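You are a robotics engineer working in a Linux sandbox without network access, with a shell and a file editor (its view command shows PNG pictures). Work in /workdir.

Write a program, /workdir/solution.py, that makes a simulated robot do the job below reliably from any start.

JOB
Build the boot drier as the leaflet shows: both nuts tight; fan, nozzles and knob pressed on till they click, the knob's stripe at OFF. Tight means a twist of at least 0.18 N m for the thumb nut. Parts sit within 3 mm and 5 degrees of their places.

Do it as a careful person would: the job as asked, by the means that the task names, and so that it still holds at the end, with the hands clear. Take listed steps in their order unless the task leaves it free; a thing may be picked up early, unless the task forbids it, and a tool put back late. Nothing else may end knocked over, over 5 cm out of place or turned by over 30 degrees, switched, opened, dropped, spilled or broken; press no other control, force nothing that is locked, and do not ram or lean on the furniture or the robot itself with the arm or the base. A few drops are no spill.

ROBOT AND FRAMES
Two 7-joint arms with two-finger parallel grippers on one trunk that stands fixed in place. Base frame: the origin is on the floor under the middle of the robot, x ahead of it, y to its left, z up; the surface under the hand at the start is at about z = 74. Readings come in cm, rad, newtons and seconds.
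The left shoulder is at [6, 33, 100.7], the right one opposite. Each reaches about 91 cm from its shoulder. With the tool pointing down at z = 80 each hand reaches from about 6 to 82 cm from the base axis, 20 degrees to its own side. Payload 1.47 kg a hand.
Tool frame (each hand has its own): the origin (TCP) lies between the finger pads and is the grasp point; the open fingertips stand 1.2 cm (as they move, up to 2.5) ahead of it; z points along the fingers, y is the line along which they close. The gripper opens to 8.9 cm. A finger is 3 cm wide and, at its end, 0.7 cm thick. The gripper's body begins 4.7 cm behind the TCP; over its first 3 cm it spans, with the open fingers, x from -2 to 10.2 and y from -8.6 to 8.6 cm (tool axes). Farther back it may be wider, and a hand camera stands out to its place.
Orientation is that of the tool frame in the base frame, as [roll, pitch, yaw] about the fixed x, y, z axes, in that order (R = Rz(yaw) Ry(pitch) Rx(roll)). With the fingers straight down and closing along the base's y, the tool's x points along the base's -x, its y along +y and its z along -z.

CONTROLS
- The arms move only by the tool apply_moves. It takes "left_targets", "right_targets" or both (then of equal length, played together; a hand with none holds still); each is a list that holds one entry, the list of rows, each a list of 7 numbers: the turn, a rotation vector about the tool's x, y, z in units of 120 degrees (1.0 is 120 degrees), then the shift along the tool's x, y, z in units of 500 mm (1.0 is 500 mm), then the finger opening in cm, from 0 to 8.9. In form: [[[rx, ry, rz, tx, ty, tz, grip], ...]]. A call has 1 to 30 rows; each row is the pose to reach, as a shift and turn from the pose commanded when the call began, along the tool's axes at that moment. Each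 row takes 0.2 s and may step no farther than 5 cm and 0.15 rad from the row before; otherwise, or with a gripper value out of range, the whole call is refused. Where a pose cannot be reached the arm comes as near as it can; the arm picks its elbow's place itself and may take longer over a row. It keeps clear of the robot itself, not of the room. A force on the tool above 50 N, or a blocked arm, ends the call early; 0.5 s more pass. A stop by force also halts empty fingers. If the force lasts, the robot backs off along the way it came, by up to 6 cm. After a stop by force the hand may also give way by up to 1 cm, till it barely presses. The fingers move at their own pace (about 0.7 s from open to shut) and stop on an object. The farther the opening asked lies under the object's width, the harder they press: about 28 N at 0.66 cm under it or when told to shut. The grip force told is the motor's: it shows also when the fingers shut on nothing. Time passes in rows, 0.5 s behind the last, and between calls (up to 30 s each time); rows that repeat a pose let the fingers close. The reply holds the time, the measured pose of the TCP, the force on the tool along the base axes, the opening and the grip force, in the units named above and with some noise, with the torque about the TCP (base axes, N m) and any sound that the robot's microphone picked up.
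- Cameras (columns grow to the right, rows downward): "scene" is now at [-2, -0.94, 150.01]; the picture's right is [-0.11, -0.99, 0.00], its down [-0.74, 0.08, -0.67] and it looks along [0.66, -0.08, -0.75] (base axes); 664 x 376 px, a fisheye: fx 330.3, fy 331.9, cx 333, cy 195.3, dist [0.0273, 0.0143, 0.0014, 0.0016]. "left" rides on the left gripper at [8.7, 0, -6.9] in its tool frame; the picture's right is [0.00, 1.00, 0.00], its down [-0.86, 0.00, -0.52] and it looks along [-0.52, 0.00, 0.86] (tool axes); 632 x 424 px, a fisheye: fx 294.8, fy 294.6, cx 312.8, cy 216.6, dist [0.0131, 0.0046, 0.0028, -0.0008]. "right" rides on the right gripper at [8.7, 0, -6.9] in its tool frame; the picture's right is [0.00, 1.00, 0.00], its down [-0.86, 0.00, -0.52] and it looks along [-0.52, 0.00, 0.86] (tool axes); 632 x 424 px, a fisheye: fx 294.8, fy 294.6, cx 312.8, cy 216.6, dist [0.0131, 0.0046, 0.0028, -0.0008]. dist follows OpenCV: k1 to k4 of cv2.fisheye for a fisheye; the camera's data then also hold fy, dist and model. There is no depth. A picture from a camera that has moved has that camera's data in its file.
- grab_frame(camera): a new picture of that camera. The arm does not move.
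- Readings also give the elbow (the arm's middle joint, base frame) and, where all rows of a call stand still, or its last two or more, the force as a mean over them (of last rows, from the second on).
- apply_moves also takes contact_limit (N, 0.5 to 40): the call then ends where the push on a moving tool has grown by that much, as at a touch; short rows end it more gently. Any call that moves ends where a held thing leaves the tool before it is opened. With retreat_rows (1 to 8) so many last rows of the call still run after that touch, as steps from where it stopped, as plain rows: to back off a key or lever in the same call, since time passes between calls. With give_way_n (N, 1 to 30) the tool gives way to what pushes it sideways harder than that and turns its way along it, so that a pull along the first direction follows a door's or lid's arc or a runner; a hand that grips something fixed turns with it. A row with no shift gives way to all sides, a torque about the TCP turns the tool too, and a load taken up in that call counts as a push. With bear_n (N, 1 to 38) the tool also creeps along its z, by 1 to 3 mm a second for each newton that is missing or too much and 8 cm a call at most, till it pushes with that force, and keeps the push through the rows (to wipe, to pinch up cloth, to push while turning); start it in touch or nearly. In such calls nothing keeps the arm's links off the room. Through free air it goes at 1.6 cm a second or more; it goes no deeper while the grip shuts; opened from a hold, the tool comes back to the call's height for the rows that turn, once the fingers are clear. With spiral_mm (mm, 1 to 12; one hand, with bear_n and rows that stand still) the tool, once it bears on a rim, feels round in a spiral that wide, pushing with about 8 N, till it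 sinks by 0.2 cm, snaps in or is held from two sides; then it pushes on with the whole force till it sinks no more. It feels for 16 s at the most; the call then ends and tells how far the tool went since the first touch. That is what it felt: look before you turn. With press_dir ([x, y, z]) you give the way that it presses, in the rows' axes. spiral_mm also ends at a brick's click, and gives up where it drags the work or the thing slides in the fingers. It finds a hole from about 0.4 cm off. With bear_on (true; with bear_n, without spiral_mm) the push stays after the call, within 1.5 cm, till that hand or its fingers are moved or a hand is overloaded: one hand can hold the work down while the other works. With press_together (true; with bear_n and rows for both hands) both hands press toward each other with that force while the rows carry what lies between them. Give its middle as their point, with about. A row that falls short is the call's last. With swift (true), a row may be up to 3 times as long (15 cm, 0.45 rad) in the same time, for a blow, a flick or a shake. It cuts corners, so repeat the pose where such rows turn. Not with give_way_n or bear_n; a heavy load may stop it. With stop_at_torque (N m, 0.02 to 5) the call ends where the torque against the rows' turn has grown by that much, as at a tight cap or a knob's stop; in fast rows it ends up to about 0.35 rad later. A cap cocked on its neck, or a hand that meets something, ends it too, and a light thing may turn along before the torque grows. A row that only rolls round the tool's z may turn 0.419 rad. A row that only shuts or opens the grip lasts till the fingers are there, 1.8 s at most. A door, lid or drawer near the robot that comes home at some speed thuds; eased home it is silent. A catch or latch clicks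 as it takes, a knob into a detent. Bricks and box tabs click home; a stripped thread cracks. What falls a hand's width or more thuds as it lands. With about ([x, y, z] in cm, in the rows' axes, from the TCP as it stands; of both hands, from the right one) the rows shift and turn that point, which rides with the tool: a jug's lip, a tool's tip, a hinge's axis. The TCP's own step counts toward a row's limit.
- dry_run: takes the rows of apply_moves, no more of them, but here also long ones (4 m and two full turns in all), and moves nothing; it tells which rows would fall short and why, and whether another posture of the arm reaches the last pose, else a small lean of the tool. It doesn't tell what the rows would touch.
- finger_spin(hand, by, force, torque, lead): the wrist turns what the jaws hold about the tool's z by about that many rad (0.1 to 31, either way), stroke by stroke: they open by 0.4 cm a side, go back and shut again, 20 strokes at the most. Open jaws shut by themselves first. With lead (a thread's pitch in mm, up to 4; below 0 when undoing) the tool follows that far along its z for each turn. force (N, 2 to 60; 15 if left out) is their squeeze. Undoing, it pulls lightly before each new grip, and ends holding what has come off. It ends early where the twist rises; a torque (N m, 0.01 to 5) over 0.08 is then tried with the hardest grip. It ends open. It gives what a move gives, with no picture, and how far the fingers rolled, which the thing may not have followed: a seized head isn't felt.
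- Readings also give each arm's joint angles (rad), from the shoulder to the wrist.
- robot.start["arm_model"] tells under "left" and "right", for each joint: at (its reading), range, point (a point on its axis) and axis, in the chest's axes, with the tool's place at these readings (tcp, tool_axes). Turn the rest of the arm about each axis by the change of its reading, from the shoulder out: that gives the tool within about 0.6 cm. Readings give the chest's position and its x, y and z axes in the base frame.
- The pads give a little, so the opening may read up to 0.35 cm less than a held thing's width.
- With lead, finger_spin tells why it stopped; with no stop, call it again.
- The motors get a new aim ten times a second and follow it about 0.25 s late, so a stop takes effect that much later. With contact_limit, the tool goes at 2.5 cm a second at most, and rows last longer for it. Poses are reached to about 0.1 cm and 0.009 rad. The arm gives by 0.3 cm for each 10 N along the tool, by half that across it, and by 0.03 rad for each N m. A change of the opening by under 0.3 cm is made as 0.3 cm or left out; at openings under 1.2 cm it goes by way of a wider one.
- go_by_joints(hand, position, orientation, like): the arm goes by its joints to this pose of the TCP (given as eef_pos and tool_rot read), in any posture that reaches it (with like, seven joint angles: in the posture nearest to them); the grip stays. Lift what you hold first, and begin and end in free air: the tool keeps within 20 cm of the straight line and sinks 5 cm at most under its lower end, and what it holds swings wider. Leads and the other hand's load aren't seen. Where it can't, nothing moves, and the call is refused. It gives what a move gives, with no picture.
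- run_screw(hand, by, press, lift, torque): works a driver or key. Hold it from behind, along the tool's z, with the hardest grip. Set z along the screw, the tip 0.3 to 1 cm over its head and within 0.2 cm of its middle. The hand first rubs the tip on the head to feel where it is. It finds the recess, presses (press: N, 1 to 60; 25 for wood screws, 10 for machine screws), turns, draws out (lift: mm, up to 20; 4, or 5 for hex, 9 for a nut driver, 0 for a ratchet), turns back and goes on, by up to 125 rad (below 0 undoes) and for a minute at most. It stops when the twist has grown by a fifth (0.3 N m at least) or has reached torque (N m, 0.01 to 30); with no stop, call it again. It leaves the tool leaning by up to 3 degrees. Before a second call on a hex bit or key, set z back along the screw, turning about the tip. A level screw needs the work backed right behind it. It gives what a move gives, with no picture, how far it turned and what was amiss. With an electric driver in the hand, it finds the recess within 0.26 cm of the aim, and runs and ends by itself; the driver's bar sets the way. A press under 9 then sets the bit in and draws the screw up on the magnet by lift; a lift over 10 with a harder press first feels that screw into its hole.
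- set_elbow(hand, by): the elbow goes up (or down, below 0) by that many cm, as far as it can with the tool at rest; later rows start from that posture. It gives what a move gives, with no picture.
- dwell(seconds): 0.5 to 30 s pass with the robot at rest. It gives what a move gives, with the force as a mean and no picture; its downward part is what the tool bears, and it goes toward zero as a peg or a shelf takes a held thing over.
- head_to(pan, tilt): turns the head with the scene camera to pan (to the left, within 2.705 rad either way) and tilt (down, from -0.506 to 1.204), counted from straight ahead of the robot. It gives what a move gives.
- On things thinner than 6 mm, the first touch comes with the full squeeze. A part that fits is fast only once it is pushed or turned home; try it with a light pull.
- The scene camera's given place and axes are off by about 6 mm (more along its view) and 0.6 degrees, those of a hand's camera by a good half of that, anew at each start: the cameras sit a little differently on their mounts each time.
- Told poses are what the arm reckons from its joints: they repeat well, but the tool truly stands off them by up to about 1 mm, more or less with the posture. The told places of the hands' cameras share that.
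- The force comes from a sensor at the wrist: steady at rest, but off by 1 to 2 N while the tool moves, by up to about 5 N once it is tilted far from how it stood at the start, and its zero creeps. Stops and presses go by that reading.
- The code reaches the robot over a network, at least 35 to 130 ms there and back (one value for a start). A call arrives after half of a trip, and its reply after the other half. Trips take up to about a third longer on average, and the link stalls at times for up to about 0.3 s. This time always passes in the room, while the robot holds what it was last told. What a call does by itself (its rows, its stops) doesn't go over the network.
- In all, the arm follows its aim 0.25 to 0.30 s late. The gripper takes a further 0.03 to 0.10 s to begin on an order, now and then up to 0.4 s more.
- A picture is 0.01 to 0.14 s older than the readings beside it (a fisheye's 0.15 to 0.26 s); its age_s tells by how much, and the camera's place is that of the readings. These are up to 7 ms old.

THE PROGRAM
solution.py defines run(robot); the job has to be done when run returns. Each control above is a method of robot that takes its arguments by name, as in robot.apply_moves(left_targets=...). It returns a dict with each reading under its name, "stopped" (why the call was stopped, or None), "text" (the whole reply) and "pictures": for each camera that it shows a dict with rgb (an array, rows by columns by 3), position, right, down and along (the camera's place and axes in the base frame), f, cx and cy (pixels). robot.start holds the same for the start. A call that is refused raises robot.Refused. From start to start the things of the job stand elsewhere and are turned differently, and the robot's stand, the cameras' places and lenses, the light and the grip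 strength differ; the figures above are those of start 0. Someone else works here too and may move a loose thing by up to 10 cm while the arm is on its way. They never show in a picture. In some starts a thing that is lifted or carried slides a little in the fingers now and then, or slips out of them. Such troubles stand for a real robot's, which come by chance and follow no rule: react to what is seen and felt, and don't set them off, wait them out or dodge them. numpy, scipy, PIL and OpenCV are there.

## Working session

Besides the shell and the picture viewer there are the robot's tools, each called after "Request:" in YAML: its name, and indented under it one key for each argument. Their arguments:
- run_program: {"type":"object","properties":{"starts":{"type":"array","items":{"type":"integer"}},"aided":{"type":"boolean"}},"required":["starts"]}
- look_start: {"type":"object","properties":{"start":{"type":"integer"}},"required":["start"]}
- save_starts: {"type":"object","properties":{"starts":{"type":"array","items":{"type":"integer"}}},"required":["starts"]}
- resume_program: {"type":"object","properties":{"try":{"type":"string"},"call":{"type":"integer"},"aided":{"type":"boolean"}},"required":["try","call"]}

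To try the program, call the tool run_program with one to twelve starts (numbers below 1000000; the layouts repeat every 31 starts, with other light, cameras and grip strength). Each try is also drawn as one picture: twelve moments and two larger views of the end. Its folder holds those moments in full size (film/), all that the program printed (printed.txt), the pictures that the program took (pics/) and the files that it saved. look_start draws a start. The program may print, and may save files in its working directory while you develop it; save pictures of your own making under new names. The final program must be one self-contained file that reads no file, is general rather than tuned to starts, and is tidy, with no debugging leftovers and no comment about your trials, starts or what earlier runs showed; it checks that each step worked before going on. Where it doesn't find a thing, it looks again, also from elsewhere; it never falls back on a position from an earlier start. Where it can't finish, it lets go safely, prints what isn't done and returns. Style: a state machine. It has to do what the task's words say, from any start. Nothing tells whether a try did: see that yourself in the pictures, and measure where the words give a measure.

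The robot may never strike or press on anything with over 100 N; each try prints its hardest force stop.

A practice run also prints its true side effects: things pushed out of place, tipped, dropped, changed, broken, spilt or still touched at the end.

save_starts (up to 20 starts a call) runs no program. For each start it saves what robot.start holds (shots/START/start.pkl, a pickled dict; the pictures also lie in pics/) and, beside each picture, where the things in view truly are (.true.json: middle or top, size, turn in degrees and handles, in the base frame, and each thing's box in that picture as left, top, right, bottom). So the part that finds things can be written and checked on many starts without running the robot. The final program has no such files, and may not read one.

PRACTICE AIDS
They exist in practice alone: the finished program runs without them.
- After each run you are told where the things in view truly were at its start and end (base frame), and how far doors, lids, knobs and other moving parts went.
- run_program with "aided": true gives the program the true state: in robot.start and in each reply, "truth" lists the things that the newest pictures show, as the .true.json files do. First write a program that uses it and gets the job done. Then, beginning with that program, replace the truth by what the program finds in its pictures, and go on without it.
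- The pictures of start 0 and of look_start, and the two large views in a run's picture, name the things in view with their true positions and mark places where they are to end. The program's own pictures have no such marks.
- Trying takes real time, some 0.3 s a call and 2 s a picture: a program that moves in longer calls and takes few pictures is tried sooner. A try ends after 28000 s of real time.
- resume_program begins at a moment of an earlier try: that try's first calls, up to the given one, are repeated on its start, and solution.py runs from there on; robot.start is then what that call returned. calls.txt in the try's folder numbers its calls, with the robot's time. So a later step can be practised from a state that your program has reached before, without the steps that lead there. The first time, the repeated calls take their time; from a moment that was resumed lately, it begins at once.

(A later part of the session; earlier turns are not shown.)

Request:
run_program:
  starts: [35,36,37,38,39,40,41,42,43,44,45,46]
  aided: true

```text
start 35: the program ran to its end; ended at 32 s after 25 calls; force stops 0; side effects: none; picture: runs/011_start35/film.png
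truly, at the start (base frame, cm): boot drier base middle [46.7, 6.7, 77.8], turned -86.0 degrees; charcoal filter middle [49.5, 46.8, 77.1], turned 0.0 degrees; charcoal filter middle [40.3, 49.6, 77.1], turned 169.0 degrees; drier cover middle [60.0, 36.0, 77.1], turned -90.0 degrees; short air tube middle [57.0, -13.5, 80.0], turned -90.0 degrees; long air tube middle [64.0, -13.5, 82.5], turned -90.0 degrees; short air tube middle [55.7, -26.2, 80.0], turned 85.0 degrees; long air tube middle [64.0, -20.5, 82.5], turned -90.0 degrees; fan wheel middle [37.2, 25.6, 76.6], turned 146.0 degrees; thumb nut middle [45.7, -25.4, 75.6], turned 66.0 degrees; thumb nut middle [40.7, -26.7, 75.6], turned -17.0 degrees; air nozzle middle [49.4, -10.0, 76.7], turned -14.0 degrees; air nozzle middle [41.0, -13.0, 77.3], turned -90.0 degrees; air nozzle middle [49.7, -20.6, 76.7], turned -177.0 degrees; air nozzle middle [38.9, -18.9, 76.7], turned -166.0 degrees; timer knob middle [51.3, -32.7, 75.9], turned 99.0 degrees
truly, at the end (base frame, cm): boot drier base middle [46.7, 6.7, 77.8], turned -86.0 degrees; charcoal filter middle [49.5, 46.8, 77.1], turned 0.0 degrees; charcoal filter middle [40.3, 49.6, 77.1], turned 169.0 degrees; drier cover middle [60.0, 36.0, 77.1], turned -90.0 degrees; short air tube middle [57.0, -13.5, 80.0], turned -90.0 degrees; long air tube middle [64.0, -13.5, 82.5], turned -90.0 degrees; short air tube middle [55.7, -26.2, 80.0], turned 85.0 degrees; long air tube middle [64.0, -20.5, 82.5], turned -90.0 degrees; fan wheel middle [37.2, 25.6, 76.6], turned 146.0 degrees; thumb nut middle [45.7, -25.4, 75.6], turned 66.0 degrees; thumb nut middle [40.7, -26.7, 75.6], turned -17.0 degrees; air nozzle middle [49.4, -10.0, 76.7], turned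 -14.0 degrees; air nozzle middle [41.0, -13.0, 77.3], turned -90.0 degrees; air nozzle middle [49.7, -20.6, 76.7], turned -177.0 degrees; air nozzle middle [38.9, -18.9, 76.7], turned -166.0 degrees; timer knob middle [51.3, -32.7, 75.9], turned 99.0 degrees

start 36: the program ran to its end; ended at 28 s after 25 calls; force stops 0; side effects: none; picture: runs/011_start36/film.png
truly, at the start (base frame, cm): boot drier base middle [53.9, 1.4, 77.8], turned -92.0 degrees; charcoal filter middle [52.5, 35.0, 77.1], turned 0.0 degrees; charcoal filter middle [46.0, 35.0, 77.1], turned 0.0 degrees; drier cover middle [65.0, 31.0, 77.1], turned -90.0 degrees; short air tube middle [62.0, -18.5, 80.0], turned -90.0 degrees; long air tube middle [69.0, -18.5, 82.5], turned -90.0 degrees; short air tube middle [69.2, -43.3, 79.1], turned -64.0 degrees; long air tube middle [69.0, -25.5, 82.5], turned -90.0 degrees; fan wheel middle [49.4, 20.5, 76.6], turned 133.0 degrees; thumb nut middle [59.6, -43.8, 74.7], turned 178.0 degrees; thumb nut middle [54.3, -31.1, 75.6], turned 53.0 degrees; air nozzle middle [56.5, -18.5, 76.7], turned 83.0 degrees; air nozzle middle [49.3, -17.7, 76.7], turned 25.0 degrees; air nozzle middle [53.0, -25.0, 77.3], turned -90.0 degrees; air nozzle middle [46.0, -25.0, 77.3], turned -90.0 degrees; timer knob middle [48.9, -31.4, 75.9], turned 148.0 degrees
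truly, at the end (base frame, cm): boot drier base middle [53.9, 1.4, 77.8], turned -92.0 degrees; charcoal filter middle [52.5, 35.0, 77.1], turned 0.0 degrees; charcoal filter middle [46.0, 35.0, 77.1], turned 0.0 degrees; drier cover middle [65.0, 31.0, 77.1], turned -90.0 degrees; short air tube middle [62.0, -18.5, 80.0], turned -90.0 degrees; long air tube middle [69.0, -18.5, 82.5], turned -90.0 degrees; short air tube middle [69.2, -43.3, 79.1], turned -64.0 degrees; long air tube middle [69.0, -25.5, 82.5], turned -90.0 degrees; fan wheel middle [49.4, 20.5, 76.6], turned 133.0 degrees; thumb nut middle [59.6, -43.8, 74.7], turned 178.0 degrees; thumb nut middle [54.3, -31.1, 75.6], turned 53.0 degrees; air nozzle middle [56.5, -18.5, 76.7], turned 83.0 degrees; air nozzle middle [49.3, -17.7, 76.7], turned 25.0 degrees; air nozzle middle [53.0, -25.0, 77.3], turned -90.0 degrees; air nozzle middle [46.0, -25.0, 77.3], turned -90.0 degrees; timer knob middle [48.9, -31.4, 75.9], turned 148.0 degrees

start 37: the program ran to its end; ended at 31 s after 25 calls; force stops 0; side effects: none; picture: runs/011_start37/film.png
truly, at the start (base frame, cm): boot drier base middle [58.4, 3.3, 77.8], turned -89.0 degrees; charcoal filter middle [56.9, 34.1, 77.1], turned 1.0 degrees; charcoal filter middle [50.4, 34.0, 77.1], turned 1.0 degrees; drier cover middle [69.4, 30.3, 77.1], turned -89.0 degrees; short air tube middle [67.0, -18.5, 80.0], turned -90.0 degrees; long air tube middle [74.0, -18.5, 82.5], turned -90.0 degrees; short air tube middle [65.2, -42.4, 79.1], turned 97.0 degrees; long air tube middle [74.0, -25.5, 82.5], turned -90.0 degrees; fan wheel middle [50.0, 21.0, 76.6], turned 173.0 degrees; thumb nut middle [63.5, -35.5, 75.6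], turned -145.0 degrees; thumb nut middle [49.3, -36.2, 75.6], turned -18.0 degrees; air nozzle middle [58.0, -18.0, 77.3], turned -90.0 degrees; air nozzle middle [51.9, -12.4, 76.1], turned 63.0 degrees; air nozzle middle [59.8, -28.3, 76.7], turned 4.0 degrees; air nozzle middle [51.0, -25.0, 77.3], turned -90.0 degrees; timer knob middle [60.0, -43.2, 75.0], turned -120.0 degrees
truly, at the end (base frame, cm): boot drier base middle [58.4, 3.3, 77.8], turned -89.0 degrees; charcoal filter middle [56.9, 34.1, 77.1], turned 1.0 degrees; charcoal filter middle [50.4, 34.0, 77.1], turned 1.0 degrees; drier cover middle [69.4, 30.3, 77.1], turned -89.0 degrees; short air tube middle [67.0, -18.5, 80.0], turned -90.0 degrees; long air tube middle [74.0, -18.5, 82.5], turned -90.0 degrees; short air tube middle [65.2, -42.4, 79.1], turned 97.0 degrees; long air tube middle [74.0, -25.5, 82.5], turned -90.0 degrees; fan wheel middle [50.0, 21.0, 76.6], turned 173.0 degrees; thumb nut middle [63.5, -35.5, 75.6], turned -145.0 degrees; thumb nut middle [49.3, -36.2, 75.6], turned -18.0 degrees; air nozzle middle [58.0, -18.0, 77.3], turned -90.0 degrees; air nozzle middle [51.9, -12.4, 76.1], turned 63.0 degrees; air nozzle middle [59.8, -28.3, 76.7], turned 4.0 degrees; air nozzle middle [51.0, -25.0, 77.3], turned -90.0 degrees; timer knob middle [60.0, -43.2, 75.0], turned -120.0 degrees

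start 38: the program ran to its end; ended at 32 s after 25 calls; force stops 0; side effects: none; picture: runs/011_start38/film.png
truly, at the start (base frame, cm): boot drier base middle [46.9, 2.8, 77.8], turned -20.0 degrees; charcoal filter middle [47.5, 35.0, 77.1], turned 0.0 degrees; charcoal filter middle [41.0, 35.0, 77.1], turned 0.0 degrees; drier cover middle [60.0, 31.0, 77.1], turned -90.0 degrees; short air tube middle [57.0, -18.5, 80.0], turned -90.0 degrees; long air tube middle [64.0, -18.5, 82.5], turned -90.0 degrees; short air tube middle [48.1, -42.2, 79.1], turned -44.0 degrees; long air tube middle [64.0, -25.5, 82.5], turned -90.0 degrees; fan wheel middle [44.0, 22.7, 76.6], turned -90.0 degrees; thumb nut middle [45.2, -34.7, 75.6], turned -13.0 degrees; thumb nut middle [55.3, -40.6, 74.7], turned -9.0 degrees; air nozzle middle [48.7, -10.9, 76.4], turned 73.0 degrees; air nozzle middle [38.1, -15.4, 76.7], turned -8.0 degrees; air nozzle middle [48.0, -25.0, 77.3], turned -90.0 degrees; air nozzle middle [41.6, -26.0, 76.7], turned 2.0 degrees; timer knob middle [50.1, -30.8, 75.9], turned 54.0 degrees
truly, at the end (base frame, cm): boot drier base middle [46.9, 2.8, 77.8], turned -20.0 degrees; charcoal filter middle [47.5, 35.0, 77.1], turned 0.0 degrees; charcoal filter middle [41.0, 35.0, 77.1], turned 0.0 degrees; drier cover middle [60.0, 31.0, 77.1], turned -90.0 degrees; short air tube middle [57.0, -18.5, 80.0], turned -90.0 degrees; long air tube middle [64.0, -18.5, 82.5], turned -90.0 degrees; short air tube middle [48.1, -42.2, 79.1], turned -44.0 degrees; long air tube middle [64.0, -25.5, 82.5], turned -90.0 degrees; fan wheel middle [44.0, 22.7, 76.6], turned -90.0 degrees; thumb nut middle [45.2, -34.7, 75.6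], turned -13.0 degrees; thumb nut middle [55.3, -40.6, 74.7], turned -9.0 degrees; air nozzle middle [48.7, -10.9, 76.4], turned 73.0 degrees; air nozzle middle [38.1, -15.4, 76.7], turned -8.0 degrees; air nozzle middle [48.0, -25.0, 77.3], turned -90.0 degrees; air nozzle middle [41.6, -26.0, 76.7], turned 2.0 degrees; timer knob middle [50.1, -30.8, 75.9], turned 54.0 degrees

start 39: the program ran to its end; ended at 31 s after 25 calls; force stops 0; side effects: none; picture: runs/011_start39/film.png
truly, at the start (base frame, cm): boot drier base middle [52.0, 2.0, 77.8], turned -90.0 degrees; charcoal filter middle [47.5, 35.0, 77.1], turned 0.0 degrees; charcoal filter middle [32.3, 40.3, 74.7], turned 23.0 degrees; drier cover middle [60.0, 31.0, 77.1], turned -90.0 degrees; short air tube middle [57.0, -18.5, 80.0], turned -90.0 degrees; long air tube middle [64.0, -18.5, 82.5], turned -90.0 degrees; short air tube middle [56.3, -41.2, 79.1], turned -107.0 degrees; long air tube middle [64.0, -25.5, 82.5], turned -90.0 degrees; fan wheel middle [38.4, 23.3, 76.6], turned 175.0 degrees; thumb nut middle [49.9, -40.5, 74.7], turned 123.0 degrees; thumb nut middle [62.9, -39.5, 74.7], turned -15.0 degrees; air nozzle middle [52.7, -12.4, 76.1], turned 59.0 degrees; air nozzle middle [40.5, -15.2, 76.7], turned -114.0 degrees; air nozzle middle [50.8, -27.5, 76.7], turned -27.0 degrees; air nozzle middle [41.0, -25.0, 77.3], turned -90.0 degrees; timer knob middle [43.1, -38.9, 75.6], turned -122.0 degrees
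truly, at the end (base frame, cm): boot drier base middle [52.0, 2.0, 77.8], turned -90.0 degrees; charcoal filter middle [47.5, 35.0, 77.1], turned 0.0 degrees; charcoal filter middle [32.3, 40.3, 74.7], turned 23.0 degrees; drier cover middle [60.0, 31.0, 77.1], turned -90.0 degrees; short air tube middle [57.0, -18.5, 80.0], turned -90.0 degrees; long air tube middle [64.0, -18.5, 82.5], turned -90.0 degrees; short air tube middle [56.3, -41.2, 79.1], turned -107.0 degrees; long air tube middle [64.0, -25.5, 82.5], turned -90.0 degrees; fan wheel middle [38.4, 23.3, 76.6], turned 175.0 degrees; thumb nut middle [49.9, -40.5, 74.7], turned 123.0 degrees; thumb nut middle [62.9, -39.5, 74.7], turned -15.0 degrees; air nozzle middle [52.7, -12.4, 76.1], turned 59.0 degrees; air nozzle middle [40.5, -15.2, 76.7], turned -114.0 degrees; air nozzle middle [50.8, -27.5, 76.7], turned -27.0 degrees; air nozzle middle [41.0, -25.0, 77.3], turned -90.0 degrees; timer knob middle [43.1, -38.9, 75.6], turned -122.0 degrees

start 40: the program ran to its end; ended at 33 s after 25 calls; force stops 0; side effects: none; picture: runs/011_start40/film.png
truly, at the start (base frame, cm): boot drier base middle [53.1, 1.6, 77.8], turned -91.0 degrees; charcoal filter middle [47.5, 35.0, 77.1], turned 0.0 degrees; charcoal filter middle [37.0, 29.8, 77.1], turned 0.0 degrees; drier cover middle [60.0, 31.0, 77.1], turned -90.0 degrees; short air tube middle [57.0, -18.5, 80.0], turned -90.0 degrees; long air tube middle [64.0, -18.5, 82.5], turned -90.0 degrees; short air tube middle [63.0, -36.1, 80.0], turned -159.0 degrees; long air tube middle [64.0, -25.5, 82.5], turned -90.0 degrees; fan wheel middle [44.0, 22.7, 76.6], turned -90.0 degrees; thumb nut middle [57.0,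 -43.6, 74.7], turned -32.0 degrees; thumb nut middle [46.7, -31.2, 75.6], turned -15.0 degrees; air nozzle middle [48.0, -18.0, 77.3], turned -90.0 degrees; air nozzle middle [38.1, -14.2, 76.7], turned -20.0 degrees; air nozzle middle [51.8, -27.2, 76.7], turned -1.0 degrees; air nozzle middle [41.0, -25.0, 77.3], turned -90.0 degrees; timer knob middle [50.3, -36.3, 75.9], turned 24.0 degrees
truly, at the end (base frame, cm): boot drier base middle [53.1, 1.6, 77.8], turned -91.0 degrees; charcoal filter middle [47.5, 35.0, 77.1], turned 0.0 degrees; charcoal filter middle [37.0, 29.8, 77.1], turned 0.0 degrees; drier cover middle [60.0, 31.0, 77.1], turned -90.0 degrees; short air tube middle [57.0, -18.5, 80.0], turned -90.0 degrees; long air tube middle [64.0, -18.5, 82.5], turned -90.0 degrees; short air tube middle [63.0, -36.1, 80.0], turned -159.0 degrees; long air tube middle [64.0, -25.5, 82.5], turned -90.0 degrees; fan wheel middle [44.0, 22.7, 76.6], turned -90.0 degrees; thumb nut middle [57.0, -43.6, 74.7], turned -32.0 degrees; thumb nut middle [46.7, -31.2, 75.6], turned -15.0 degrees; air nozzle middle [48.0, -18.0, 77.3], turned -90.0 degrees; air nozzle middle [38.1, -14.2, 76.7], turned -20.0 degrees; air nozzle middle [51.8, -27.2, 76.7], turned -1.0 degrees; air nozzle middle [41.0, -25.0, 77.3], turned -90.0 degrees; timer knob middle [50.3, -36.3, 75.9], turned 24.0 degrees

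start 41: the program ran to its end; ended at 29 s after 25 calls; force stops 0; side effects: none; picture: runs/011_start41/film.png
truly, at the start (base frame, cm): boot drier base middle [47.9, -0.5, 77.8], turned -92.0 degrees; charcoal filter middle [42.5, 30.0, 77.1], turned 0.0 degrees; charcoal filter middle [34.1, 34.3, 77.1], turned 165.0 degrees; drier cover middle [54.6, 30.5, 77.1], turned 98.0 degrees; short air tube middle [52.0, -23.5, 80.0], turned -90.0 degrees; long air tube middle [59.0, -23.5, 82.5], turned -90.0 degrees; short air tube middle [48.4, -49.0, 79.1], turned -12.0 degrees; long air tube middle [59.0, -30.5, 82.5], turned -90.0 degrees; fan wheel middle [39.0, 17.7, 76.6], turned -90.0 degrees; thumb nut middle [46.1, -42.8, 75.6], turned 44.0 degrees; thumb nut middle [31.5, -47.8, 74.7], turned -46.0 degrees; air nozzle middle [46.5, -23.4, 76.7], turned 69.0 degrees; air nozzle middle [41.9, -14.3, 75.8], turned 112.0 degrees; air nozzle middle [43.0, -30.0, 77.3], turned -90.0 degrees; air nozzle middle [34.7, -28.4, 76.7], turned -95.0 degrees; timer knob middle [40.7, -37.5, 75.9], turned -104.0 degrees
truly, at the end (base frame, cm): boot drier base middle [47.9, -0.5, 77.8], turned -92.0 degrees; charcoal filter middle [42.5, 30.0, 77.1], turned 0.0 degrees; charcoal filter middle [34.1, 34.3, 77.1], turned 165.0 degrees; drier cover middle [54.6, 30.5, 77.1], turned 98.0 degrees; short air tube middle [52.0, -23.5, 80.0], turned -90.0 degrees; long air tube middle [59.0, -23.5, 82.5], turned -90.0 degrees; short air tube middle [48.4, -49.0, 79.1], turned -12.0 degrees; long air tube middle [59.0, -30.5, 82.5], turned -90.0 degrees; fan wheel middle [39.0, 17.7, 76.6], turned -90.0 degrees; thumb nut middle [46.1, -42.8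, 75.6], turned 44.0 degrees; thumb nut middle [31.5, -47.8, 74.7], turned -46.0 degrees; air nozzle middle [46.5, -23.4, 76.7], turned 69.0 degrees; air nozzle middle [41.9, -14.3, 75.8], turned 112.0 degrees; air nozzle middle [43.0, -30.0, 77.3], turned -90.0 degrees; air nozzle middle [34.7, -28.4, 76.7], turned -95.0 degrees; timer knob middle [40.7, -37.5, 75.9], turned -104.0 degrees

start 42: the program ran to its end; ended at 32 s after 25 calls; force stops 0; side effects: none; picture: runs/011_start42/film.png
truly, at the start (base frame, cm): boot drier base middle [52.0, 2.0, 77.8], turned -90.0 degrees; charcoal filter middle [47.5, 35.0, 77.1], turned 0.0 degrees; charcoal filter middle [38.1, 38.3, 77.1], turned -34.0 degrees; drier cover middle [60.0, 31.0, 77.1], turned -90.0 degrees; short air tube middle [57.0, -18.5, 80.0], turned -90.0 degrees; long air tube middle [64.0, -18.5, 82.5], turned -90.0 degrees; short air tube middle [62.6, -34.1, 80.0], turned 35.0 degrees; long air tube middle [64.0, -25.5, 82.5], turned -90.0 degrees; fan wheel middle [39.1, 21.2, 76.6], turned 25.0 degrees; thumb nut middle [58.4, -42.7, 74.7], turned 4.0 degrees; thumb nut middle [53.6, -42.2, 74.7], turned -89.0 degrees; air nozzle middle [50.2, -12.0, 75.8], turned 101.0 degrees; air nozzle middle [42.0, -15.5, 76.7], turned 41.0 degrees; air nozzle middle [48.0, -25.0, 77.3], turned -90.0 degrees; air nozzle middle [41.8, -22.9, 76.7], turned -52.0 degrees; timer knob middle [54.7, -33.1, 75.9], turned -95.0 degrees
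truly, at the end (base frame, cm): boot drier base middle [52.0, 2.0, 77.8], turned -90.0 degrees; charcoal filter middle [47.5, 35.0, 77.1], turned 0.0 degrees; charcoal filter middle [38.1, 38.3, 77.1], turned -34.0 degrees; drier cover middle [60.0, 31.0, 77.1], turned -90.0 degrees; short air tube middle [57.0, -18.5, 80.0], turned -90.0 degrees; long air tube middle [64.0, -18.5, 82.5], turned -90.0 degrees; short air tube middle [62.6, -34.1, 80.0], turned 35.0 degrees; long air tube middle [64.0, -25.5, 82.5], turned -90.0 degrees; fan wheel middle [39.1, 21.2, 76.6], turned 25.0 degrees; thumb nut middle [58.4, -42.7, 74.7], turned 4.0 degrees; thumb nut middle [53.6, -42.2, 74.7], turned -89.0 degrees; air nozzle middle [50.2, -12.0, 75.8], turned 101.0 degrees; air nozzle middle [42.0, -15.5, 76.7], turned 41.0 degrees; air nozzle middle [48.0, -25.0, 77.3], turned -90.0 degrees; air nozzle middle [41.8, -22.9, 76.7], turned -52.0 degrees; timer knob middle [54.7, -33.1, 75.9], turned -95.0 degrees

start 43: the program ran to its end; ended at 28 s after 25 calls; force stops 0; side effects: none; picture: runs/011_start43/film.png
truly, at the start (base frame, cm): boot drier base middle [49.3, 6.1, 77.8], turned -91.0 degrees; charcoal filter middle [31.2, 38.6, 77.1], turned -10.0 degrees; charcoal filter middle [35.3, 39.4, 77.1], turned 2.0 degrees; drier cover middle [56.7, 31.9, 77.1], turned -89.0 degrees; short air tube middle [52.0, -13.5, 80.0], turned -90.0 degrees; long air tube middle [59.0, -13.5, 82.5], turned -90.0 degrees; short air tube middle [57.3, -38.6, 79.1], turned 36.0 degrees; long air tube middle [59.0, -20.5, 82.5], turned -90.0 degrees; fan wheel middle [38.8, 27.2, 76.6], turned -88.0 degrees; thumb nut middle [35.7, -25.2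, 75.6], turned 141.0 degrees; thumb nut middle [55.5, -32.1, 75.6], turned 119.0 degrees; air nozzle middle [45.9, -10.4, 76.7], turned -56.0 degrees; air nozzle middle [36.0, -9.8, 76.7], turned 106.0 degrees; air nozzle middle [45.1, -17.0, 76.7], turned 137.0 degrees; air nozzle middle [36.4, -17.0, 76.7], turned 89.0 degrees; timer knob middle [41.3, -36.2, 75.0], turned 64.0 degrees
truly, at the end (base frame, cm): boot drier base middle [49.3, 6.1, 77.8], turned -91.0 degrees; charcoal filter middle [31.2, 38.6, 77.1], turned -10.0 degrees; charcoal filter middle [35.3, 39.4, 77.1], turned 2.0 degrees; drier cover middle [56.7, 31.9, 77.1], turned -89.0 degrees; short air tube middle [52.0, -13.5, 80.0], turned -90.0 degrees; long air tube middle [59.0, -13.5, 82.5], turned -90.0 degrees; short air tube middle [57.3, -38.6, 79.1], turned 36.0 degrees; long air tube middle [59.0, -20.5, 82.5], turned -90.0 degrees; fan wheel middle [38.8, 27.2, 76.6], turned -88.0 degrees; thumb nut middle [35.7, -25.2, 75.6], turned 141.0 degrees; thumb nut middle [55.5, -32.1, 75.6], turned 119.0 degrees; air nozzle middle [45.9, -10.4, 76.7], turned -56.0 degrees; air nozzle middle [36.0, -9.8, 76.7], turned 106.0 degrees; air nozzle middle [45.1, -17.0, 76.7], turned 137.0 degrees; air nozzle middle [36.4, -17.0, 76.7], turned 89.0 degrees; timer knob middle [41.3, -36.2, 75.0], turned 64.0 degrees

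start 44: the program ran to its end; ended at 31 s after 25 calls; force stops 0; side effects: none; picture: runs/011_start44/film.png
truly, at the start (base frame, cm): boot drier base middle [54.7, -7.4, 77.8], turned -86.0 degrees; charcoal filter middle [47.5, 25.0, 77.1], turned 0.0 degrees; charcoal filter middle [39.0, 32.0, 77.1], turned 142.0 degrees; drier cover middle [60.2, 23.1, 77.1], turned 82.0 degrees; short air tube middle [57.0, -28.5, 80.0], turned -90.0 degrees; long air tube middle [64.0, -28.5, 82.5], turned -90.0 degrees; short air tube middle [52.4, -45.1, 80.0], turned 31.0 degrees; long air tube middle [64.0, -35.5, 82.5], turned -90.0 degrees; fan wheel middle [38.8, 11.4, 76.6], turned -152.0 degrees; thumb nut middle [45.2, -46.7, 75.6], turned -131.0 degrees; thumb nut middle [47.1, -53.0, 74.7], turned 55.0 degrees; air nozzle middle [44.3, -21.0, 75.7], turned 86.0 degrees; air nozzle middle [37.5, -25.4, 76.7], turned 51.0 degrees; air nozzle middle [44.4, -29.7, 76.7], turned -74.0 degrees; air nozzle middle [41.0, -35.0, 77.3], turned -90.0 degrees; timer knob middle [46.0, -41.2, 75.9], turned 152.0 degrees
truly, at the end (base frame, cm): boot drier base middle [54.7, -7.4, 77.8], turned -86.0 degrees; charcoal filter middle [47.5, 25.0, 77.1], turned 0.0 degrees; charcoal filter middle [39.0, 32.0, 77.1], turned 142.0 degrees; drier cover middle [60.2, 23.1, 77.1], turned 82.0 degrees; short air tube middle [57.0, -28.5, 80.0], turned -90.0 degrees; long air tube middle [64.0, -28.5, 82.5], turned -90.0 degrees; short air tube middle [52.4, -45.1, 80.0], turned 31.0 degrees; long air tube middle [64.0, -35.5, 82.5], turned -90.0 degrees; fan wheel middle [38.8, 11.4, 76.6], turned -152.0 degrees; thumb nut middle [45.2, -46.7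, 75.6], turned -131.0 degrees; thumb nut middle [47.1, -53.0, 74.7], turned 55.0 degrees; air nozzle middle [44.3, -21.0, 75.7], turned 86.0 degrees; air nozzle middle [37.5, -25.4, 76.7], turned 51.0 degrees; air nozzle middle [44.4, -29.7, 76.7], turned -74.0 degrees; air nozzle middle [41.0, -35.0, 77.3], turned -90.0 degrees; timer knob middle [46.0, -41.2, 75.9], turned 152.0 degrees

start 45: the program ran to its end; ended at 31 s after 25 calls; force stops 0; side effects: none; picture: runs/011_start45/film.png
truly, at the start (base frame, cm): boot drier base middle [54.2, 2.0, 77.8], turned -98.0 degrees; charcoal filter middle [46.1, 39.6, 77.1], turned -22.0 degrees; charcoal filter middle [41.0, 36.2, 77.1], turned -5.0 degrees; drier cover middle [59.6, 30.5, 77.1], turned -95.0 degrees; short air tube middle [57.0, -18.5, 80.0], turned -90.0 degrees; long air tube middle [64.0, -18.5, 82.5], turned -90.0 degrees; short air tube middle [41.4, -22.6, 80.0], turned 175.0 degrees; long air tube middle [64.0, -25.5, 82.5], turned -90.0 degrees; fan wheel middle [39.2, 22.6, 76.6], turned -121.0 degrees; thumb nut middle [58.8, -36.0, 75.6], turned -1.0 degrees; thumb nut middle [48.8, -33.3, 75.6], turned 129.0 degrees; air nozzle middle [51.8, -15.0, 76.7], turned -12.0 degrees; air nozzle middle [42.7, -14.1, 76.7], turned -95.0 degrees; air nozzle middle [50.8, -24.0, 76.7], turned -68.0 degrees; air nozzle middle [41.7, -31.3, 76.7], turned -25.0 degrees; timer knob middle [39.5, -43.6, 75.0], turned -92.0 degrees
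truly, at the end (base frame, cm): boot drier base middle [54.2, 2.0, 77.8], turned -98.0 degrees; charcoal filter middle [46.1, 39.6, 77.1], turned -22.0 degrees; charcoal filter middle [41.0, 36.2, 77.1], turned -5.0 degrees; drier cover middle [59.6, 30.5, 77.1], turned -95.0 degrees; short air tube middle [57.0, -18.5, 80.0], turned -90.0 degrees; long air tube middle [64.0, -18.5, 82.5], turned -90.0 degrees; short air tube middle [41.4, -22.6, 80.0], turned 175.0 degrees; long air tube middle [64.0, -25.5, 82.5], turned -90.0 degrees; fan wheel middle [39.2, 22.6, 76.6], turned -121.0 degrees; thumb nut middle [58.8, -36.0, 75.6], turned -1.0 degrees; thumb nut middle [48.8, -33.3, 75.6], turned 129.0 degrees; air nozzle middle [51.8, -15.0, 76.7], turned -12.0 degrees; air nozzle middle [42.7, -14.1, 76.7], turned -95.0 degrees; air nozzle middle [50.8, -24.0, 76.7], turned -68.0 degrees; air nozzle middle [41.7, -31.3, 76.7], turned -25.0 degrees; timer knob middle [39.5, -43.6, 75.0], turned -92.0 degrees

start 46: the program ran to its end; ended at 30 s after 25 calls; force stops 0; side effects: none; picture: runs/011_start46/film.png
truly, at the start (base frame, cm): boot drier base middle [66.4, 8.5, 77.8], turned -7.0 degrees; charcoal filter middle [62.5, 40.0, 77.1], turned 0.0 degrees; charcoal filter middle [56.0, 40.0, 77.1], turned 0.0 degrees; drier cover middle [74.7, 40.3, 77.1], turned 93.0 degrees; short air tube middle [72.0, -13.5, 80.0], turned -90.0 degrees; long air tube middle [79.0, -13.5, 82.5], turned -90.0 degrees; short air tube middle [65.9, -26.2, 80.0], turned -76.0 degrees; long air tube middle [79.0, -20.5, 82.5], turned -90.0 degrees; fan wheel middle [52.7, 26.6, 76.6], turned 30.0 degrees; thumb nut middle [69.8, -36.9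, 74.7], turned 42.0 degrees; thumb nut middle [76.7, -38.1, 74.7], turned -28.0 degrees; air nozzle middle [63.0, -13.0, 77.3], turned -90.0 degrees; air nozzle middle [53.0, -10.6, 76.7], turned 124.0 degrees; air nozzle middle [63.0, -20.0, 77.3], turned -90.0 degrees; air nozzle middle [54.7, -22.5, 76.7], turned 172.0 degrees; timer knob middle [58.5, -37.8, 75.0], turned -111.0 degrees
truly, at the end (base frame, cm): boot drier base middle [66.4, 8.5, 77.8], turned -7.0 degrees; charcoal filter middle [62.5, 40.0, 77.1], turned 0.0 degrees; charcoal filter middle [56.0, 40.0, 77.1], turned 0.0 degrees; drier cover middle [74.7, 40.3, 77.1], turned 93.0 degrees; short air tube middle [72.0, -13.5, 80.0], turned -90.0 degrees; long air tube middle [79.0, -13.5, 82.5], turned -90.0 degrees; short air tube middle [65.9, -26.2, 80.0], turned -76.0 degrees; long air tube middle [79.0, -20.5, 82.5], turned -90.0 degrees; fan wheel middle [52.7, 26.6, 76.6], turned 30.0 degrees; thumb nut middle [69.8, -36.9, 74.7], turned 42.0 degrees; thumb nut middle [76.7, -38.1, 74.7], turned -28.0 degrees; air nozzle middle [63.0, -13.0, 77.3], turned -90.0 degrees; air nozzle middle [53.0, -10.6, 76.7], turned 124.0 degrees; air nozzle middle [63.0, -20.0, 77.3], turned -90.0 degrees; air nozzle middle [54.7, -22.5, 76.7], turned 172.0 degrees; timer knob middle [58.5, -37.8, 75.0], turned -111.0 degrees
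```

```bash
cd /workdir; ls -la --time-style=full-iso runs/011*/{start,r_45_3}.pkl | awk '{print $7,$9}' | cut -c1-8,19- | paste - -
```

```text
07:06:29 runs/011_start35/r_45_3.pkl	07:05:26 runs/011_start35/start.pkl
07:08:02 runs/011_start36/r_45_3.pkl	07:06:54 runs/011_start36/start.pkl
07:07:15 runs/011_start37/r_45_3.pkl	07:06:11 runs/011_start37/start.pkl
07:08:11 runs/011_start38/r_45_3.pkl	07:06:59 runs/011_start38/start.pkl
07:08:02 runs/011_start39/r_45_3.pkl	07:06:52 runs/011_start39/start.pkl
07:06:30 runs/011_start40/r_45_3.pkl	07:05:23 runs/011_start40/start.pkl
07:06:25 runs/011_start41/r_45_3.pkl	07:05:26 runs/011_start41/start.pkl
07:08:05 runs/011_start42/r_45_3.pkl	07:06:54 runs/011_start42/start.pkl
07:07:17 runs/011_start43/r_45_3.pkl	07:06:09 runs/011_start43/start.pkl
07:06:26 runs/011_start44/r_45_3.pkl	07:05:26 runs/011_start44/start.pkl
07:07:21 runs/011_start45/r_45_3.pkl	07:06:12 runs/011_start45/start.pkl
07:07:20 runs/011_start46/r_45_3.pkl	07:06:07 runs/011_start46/start.pkl
```

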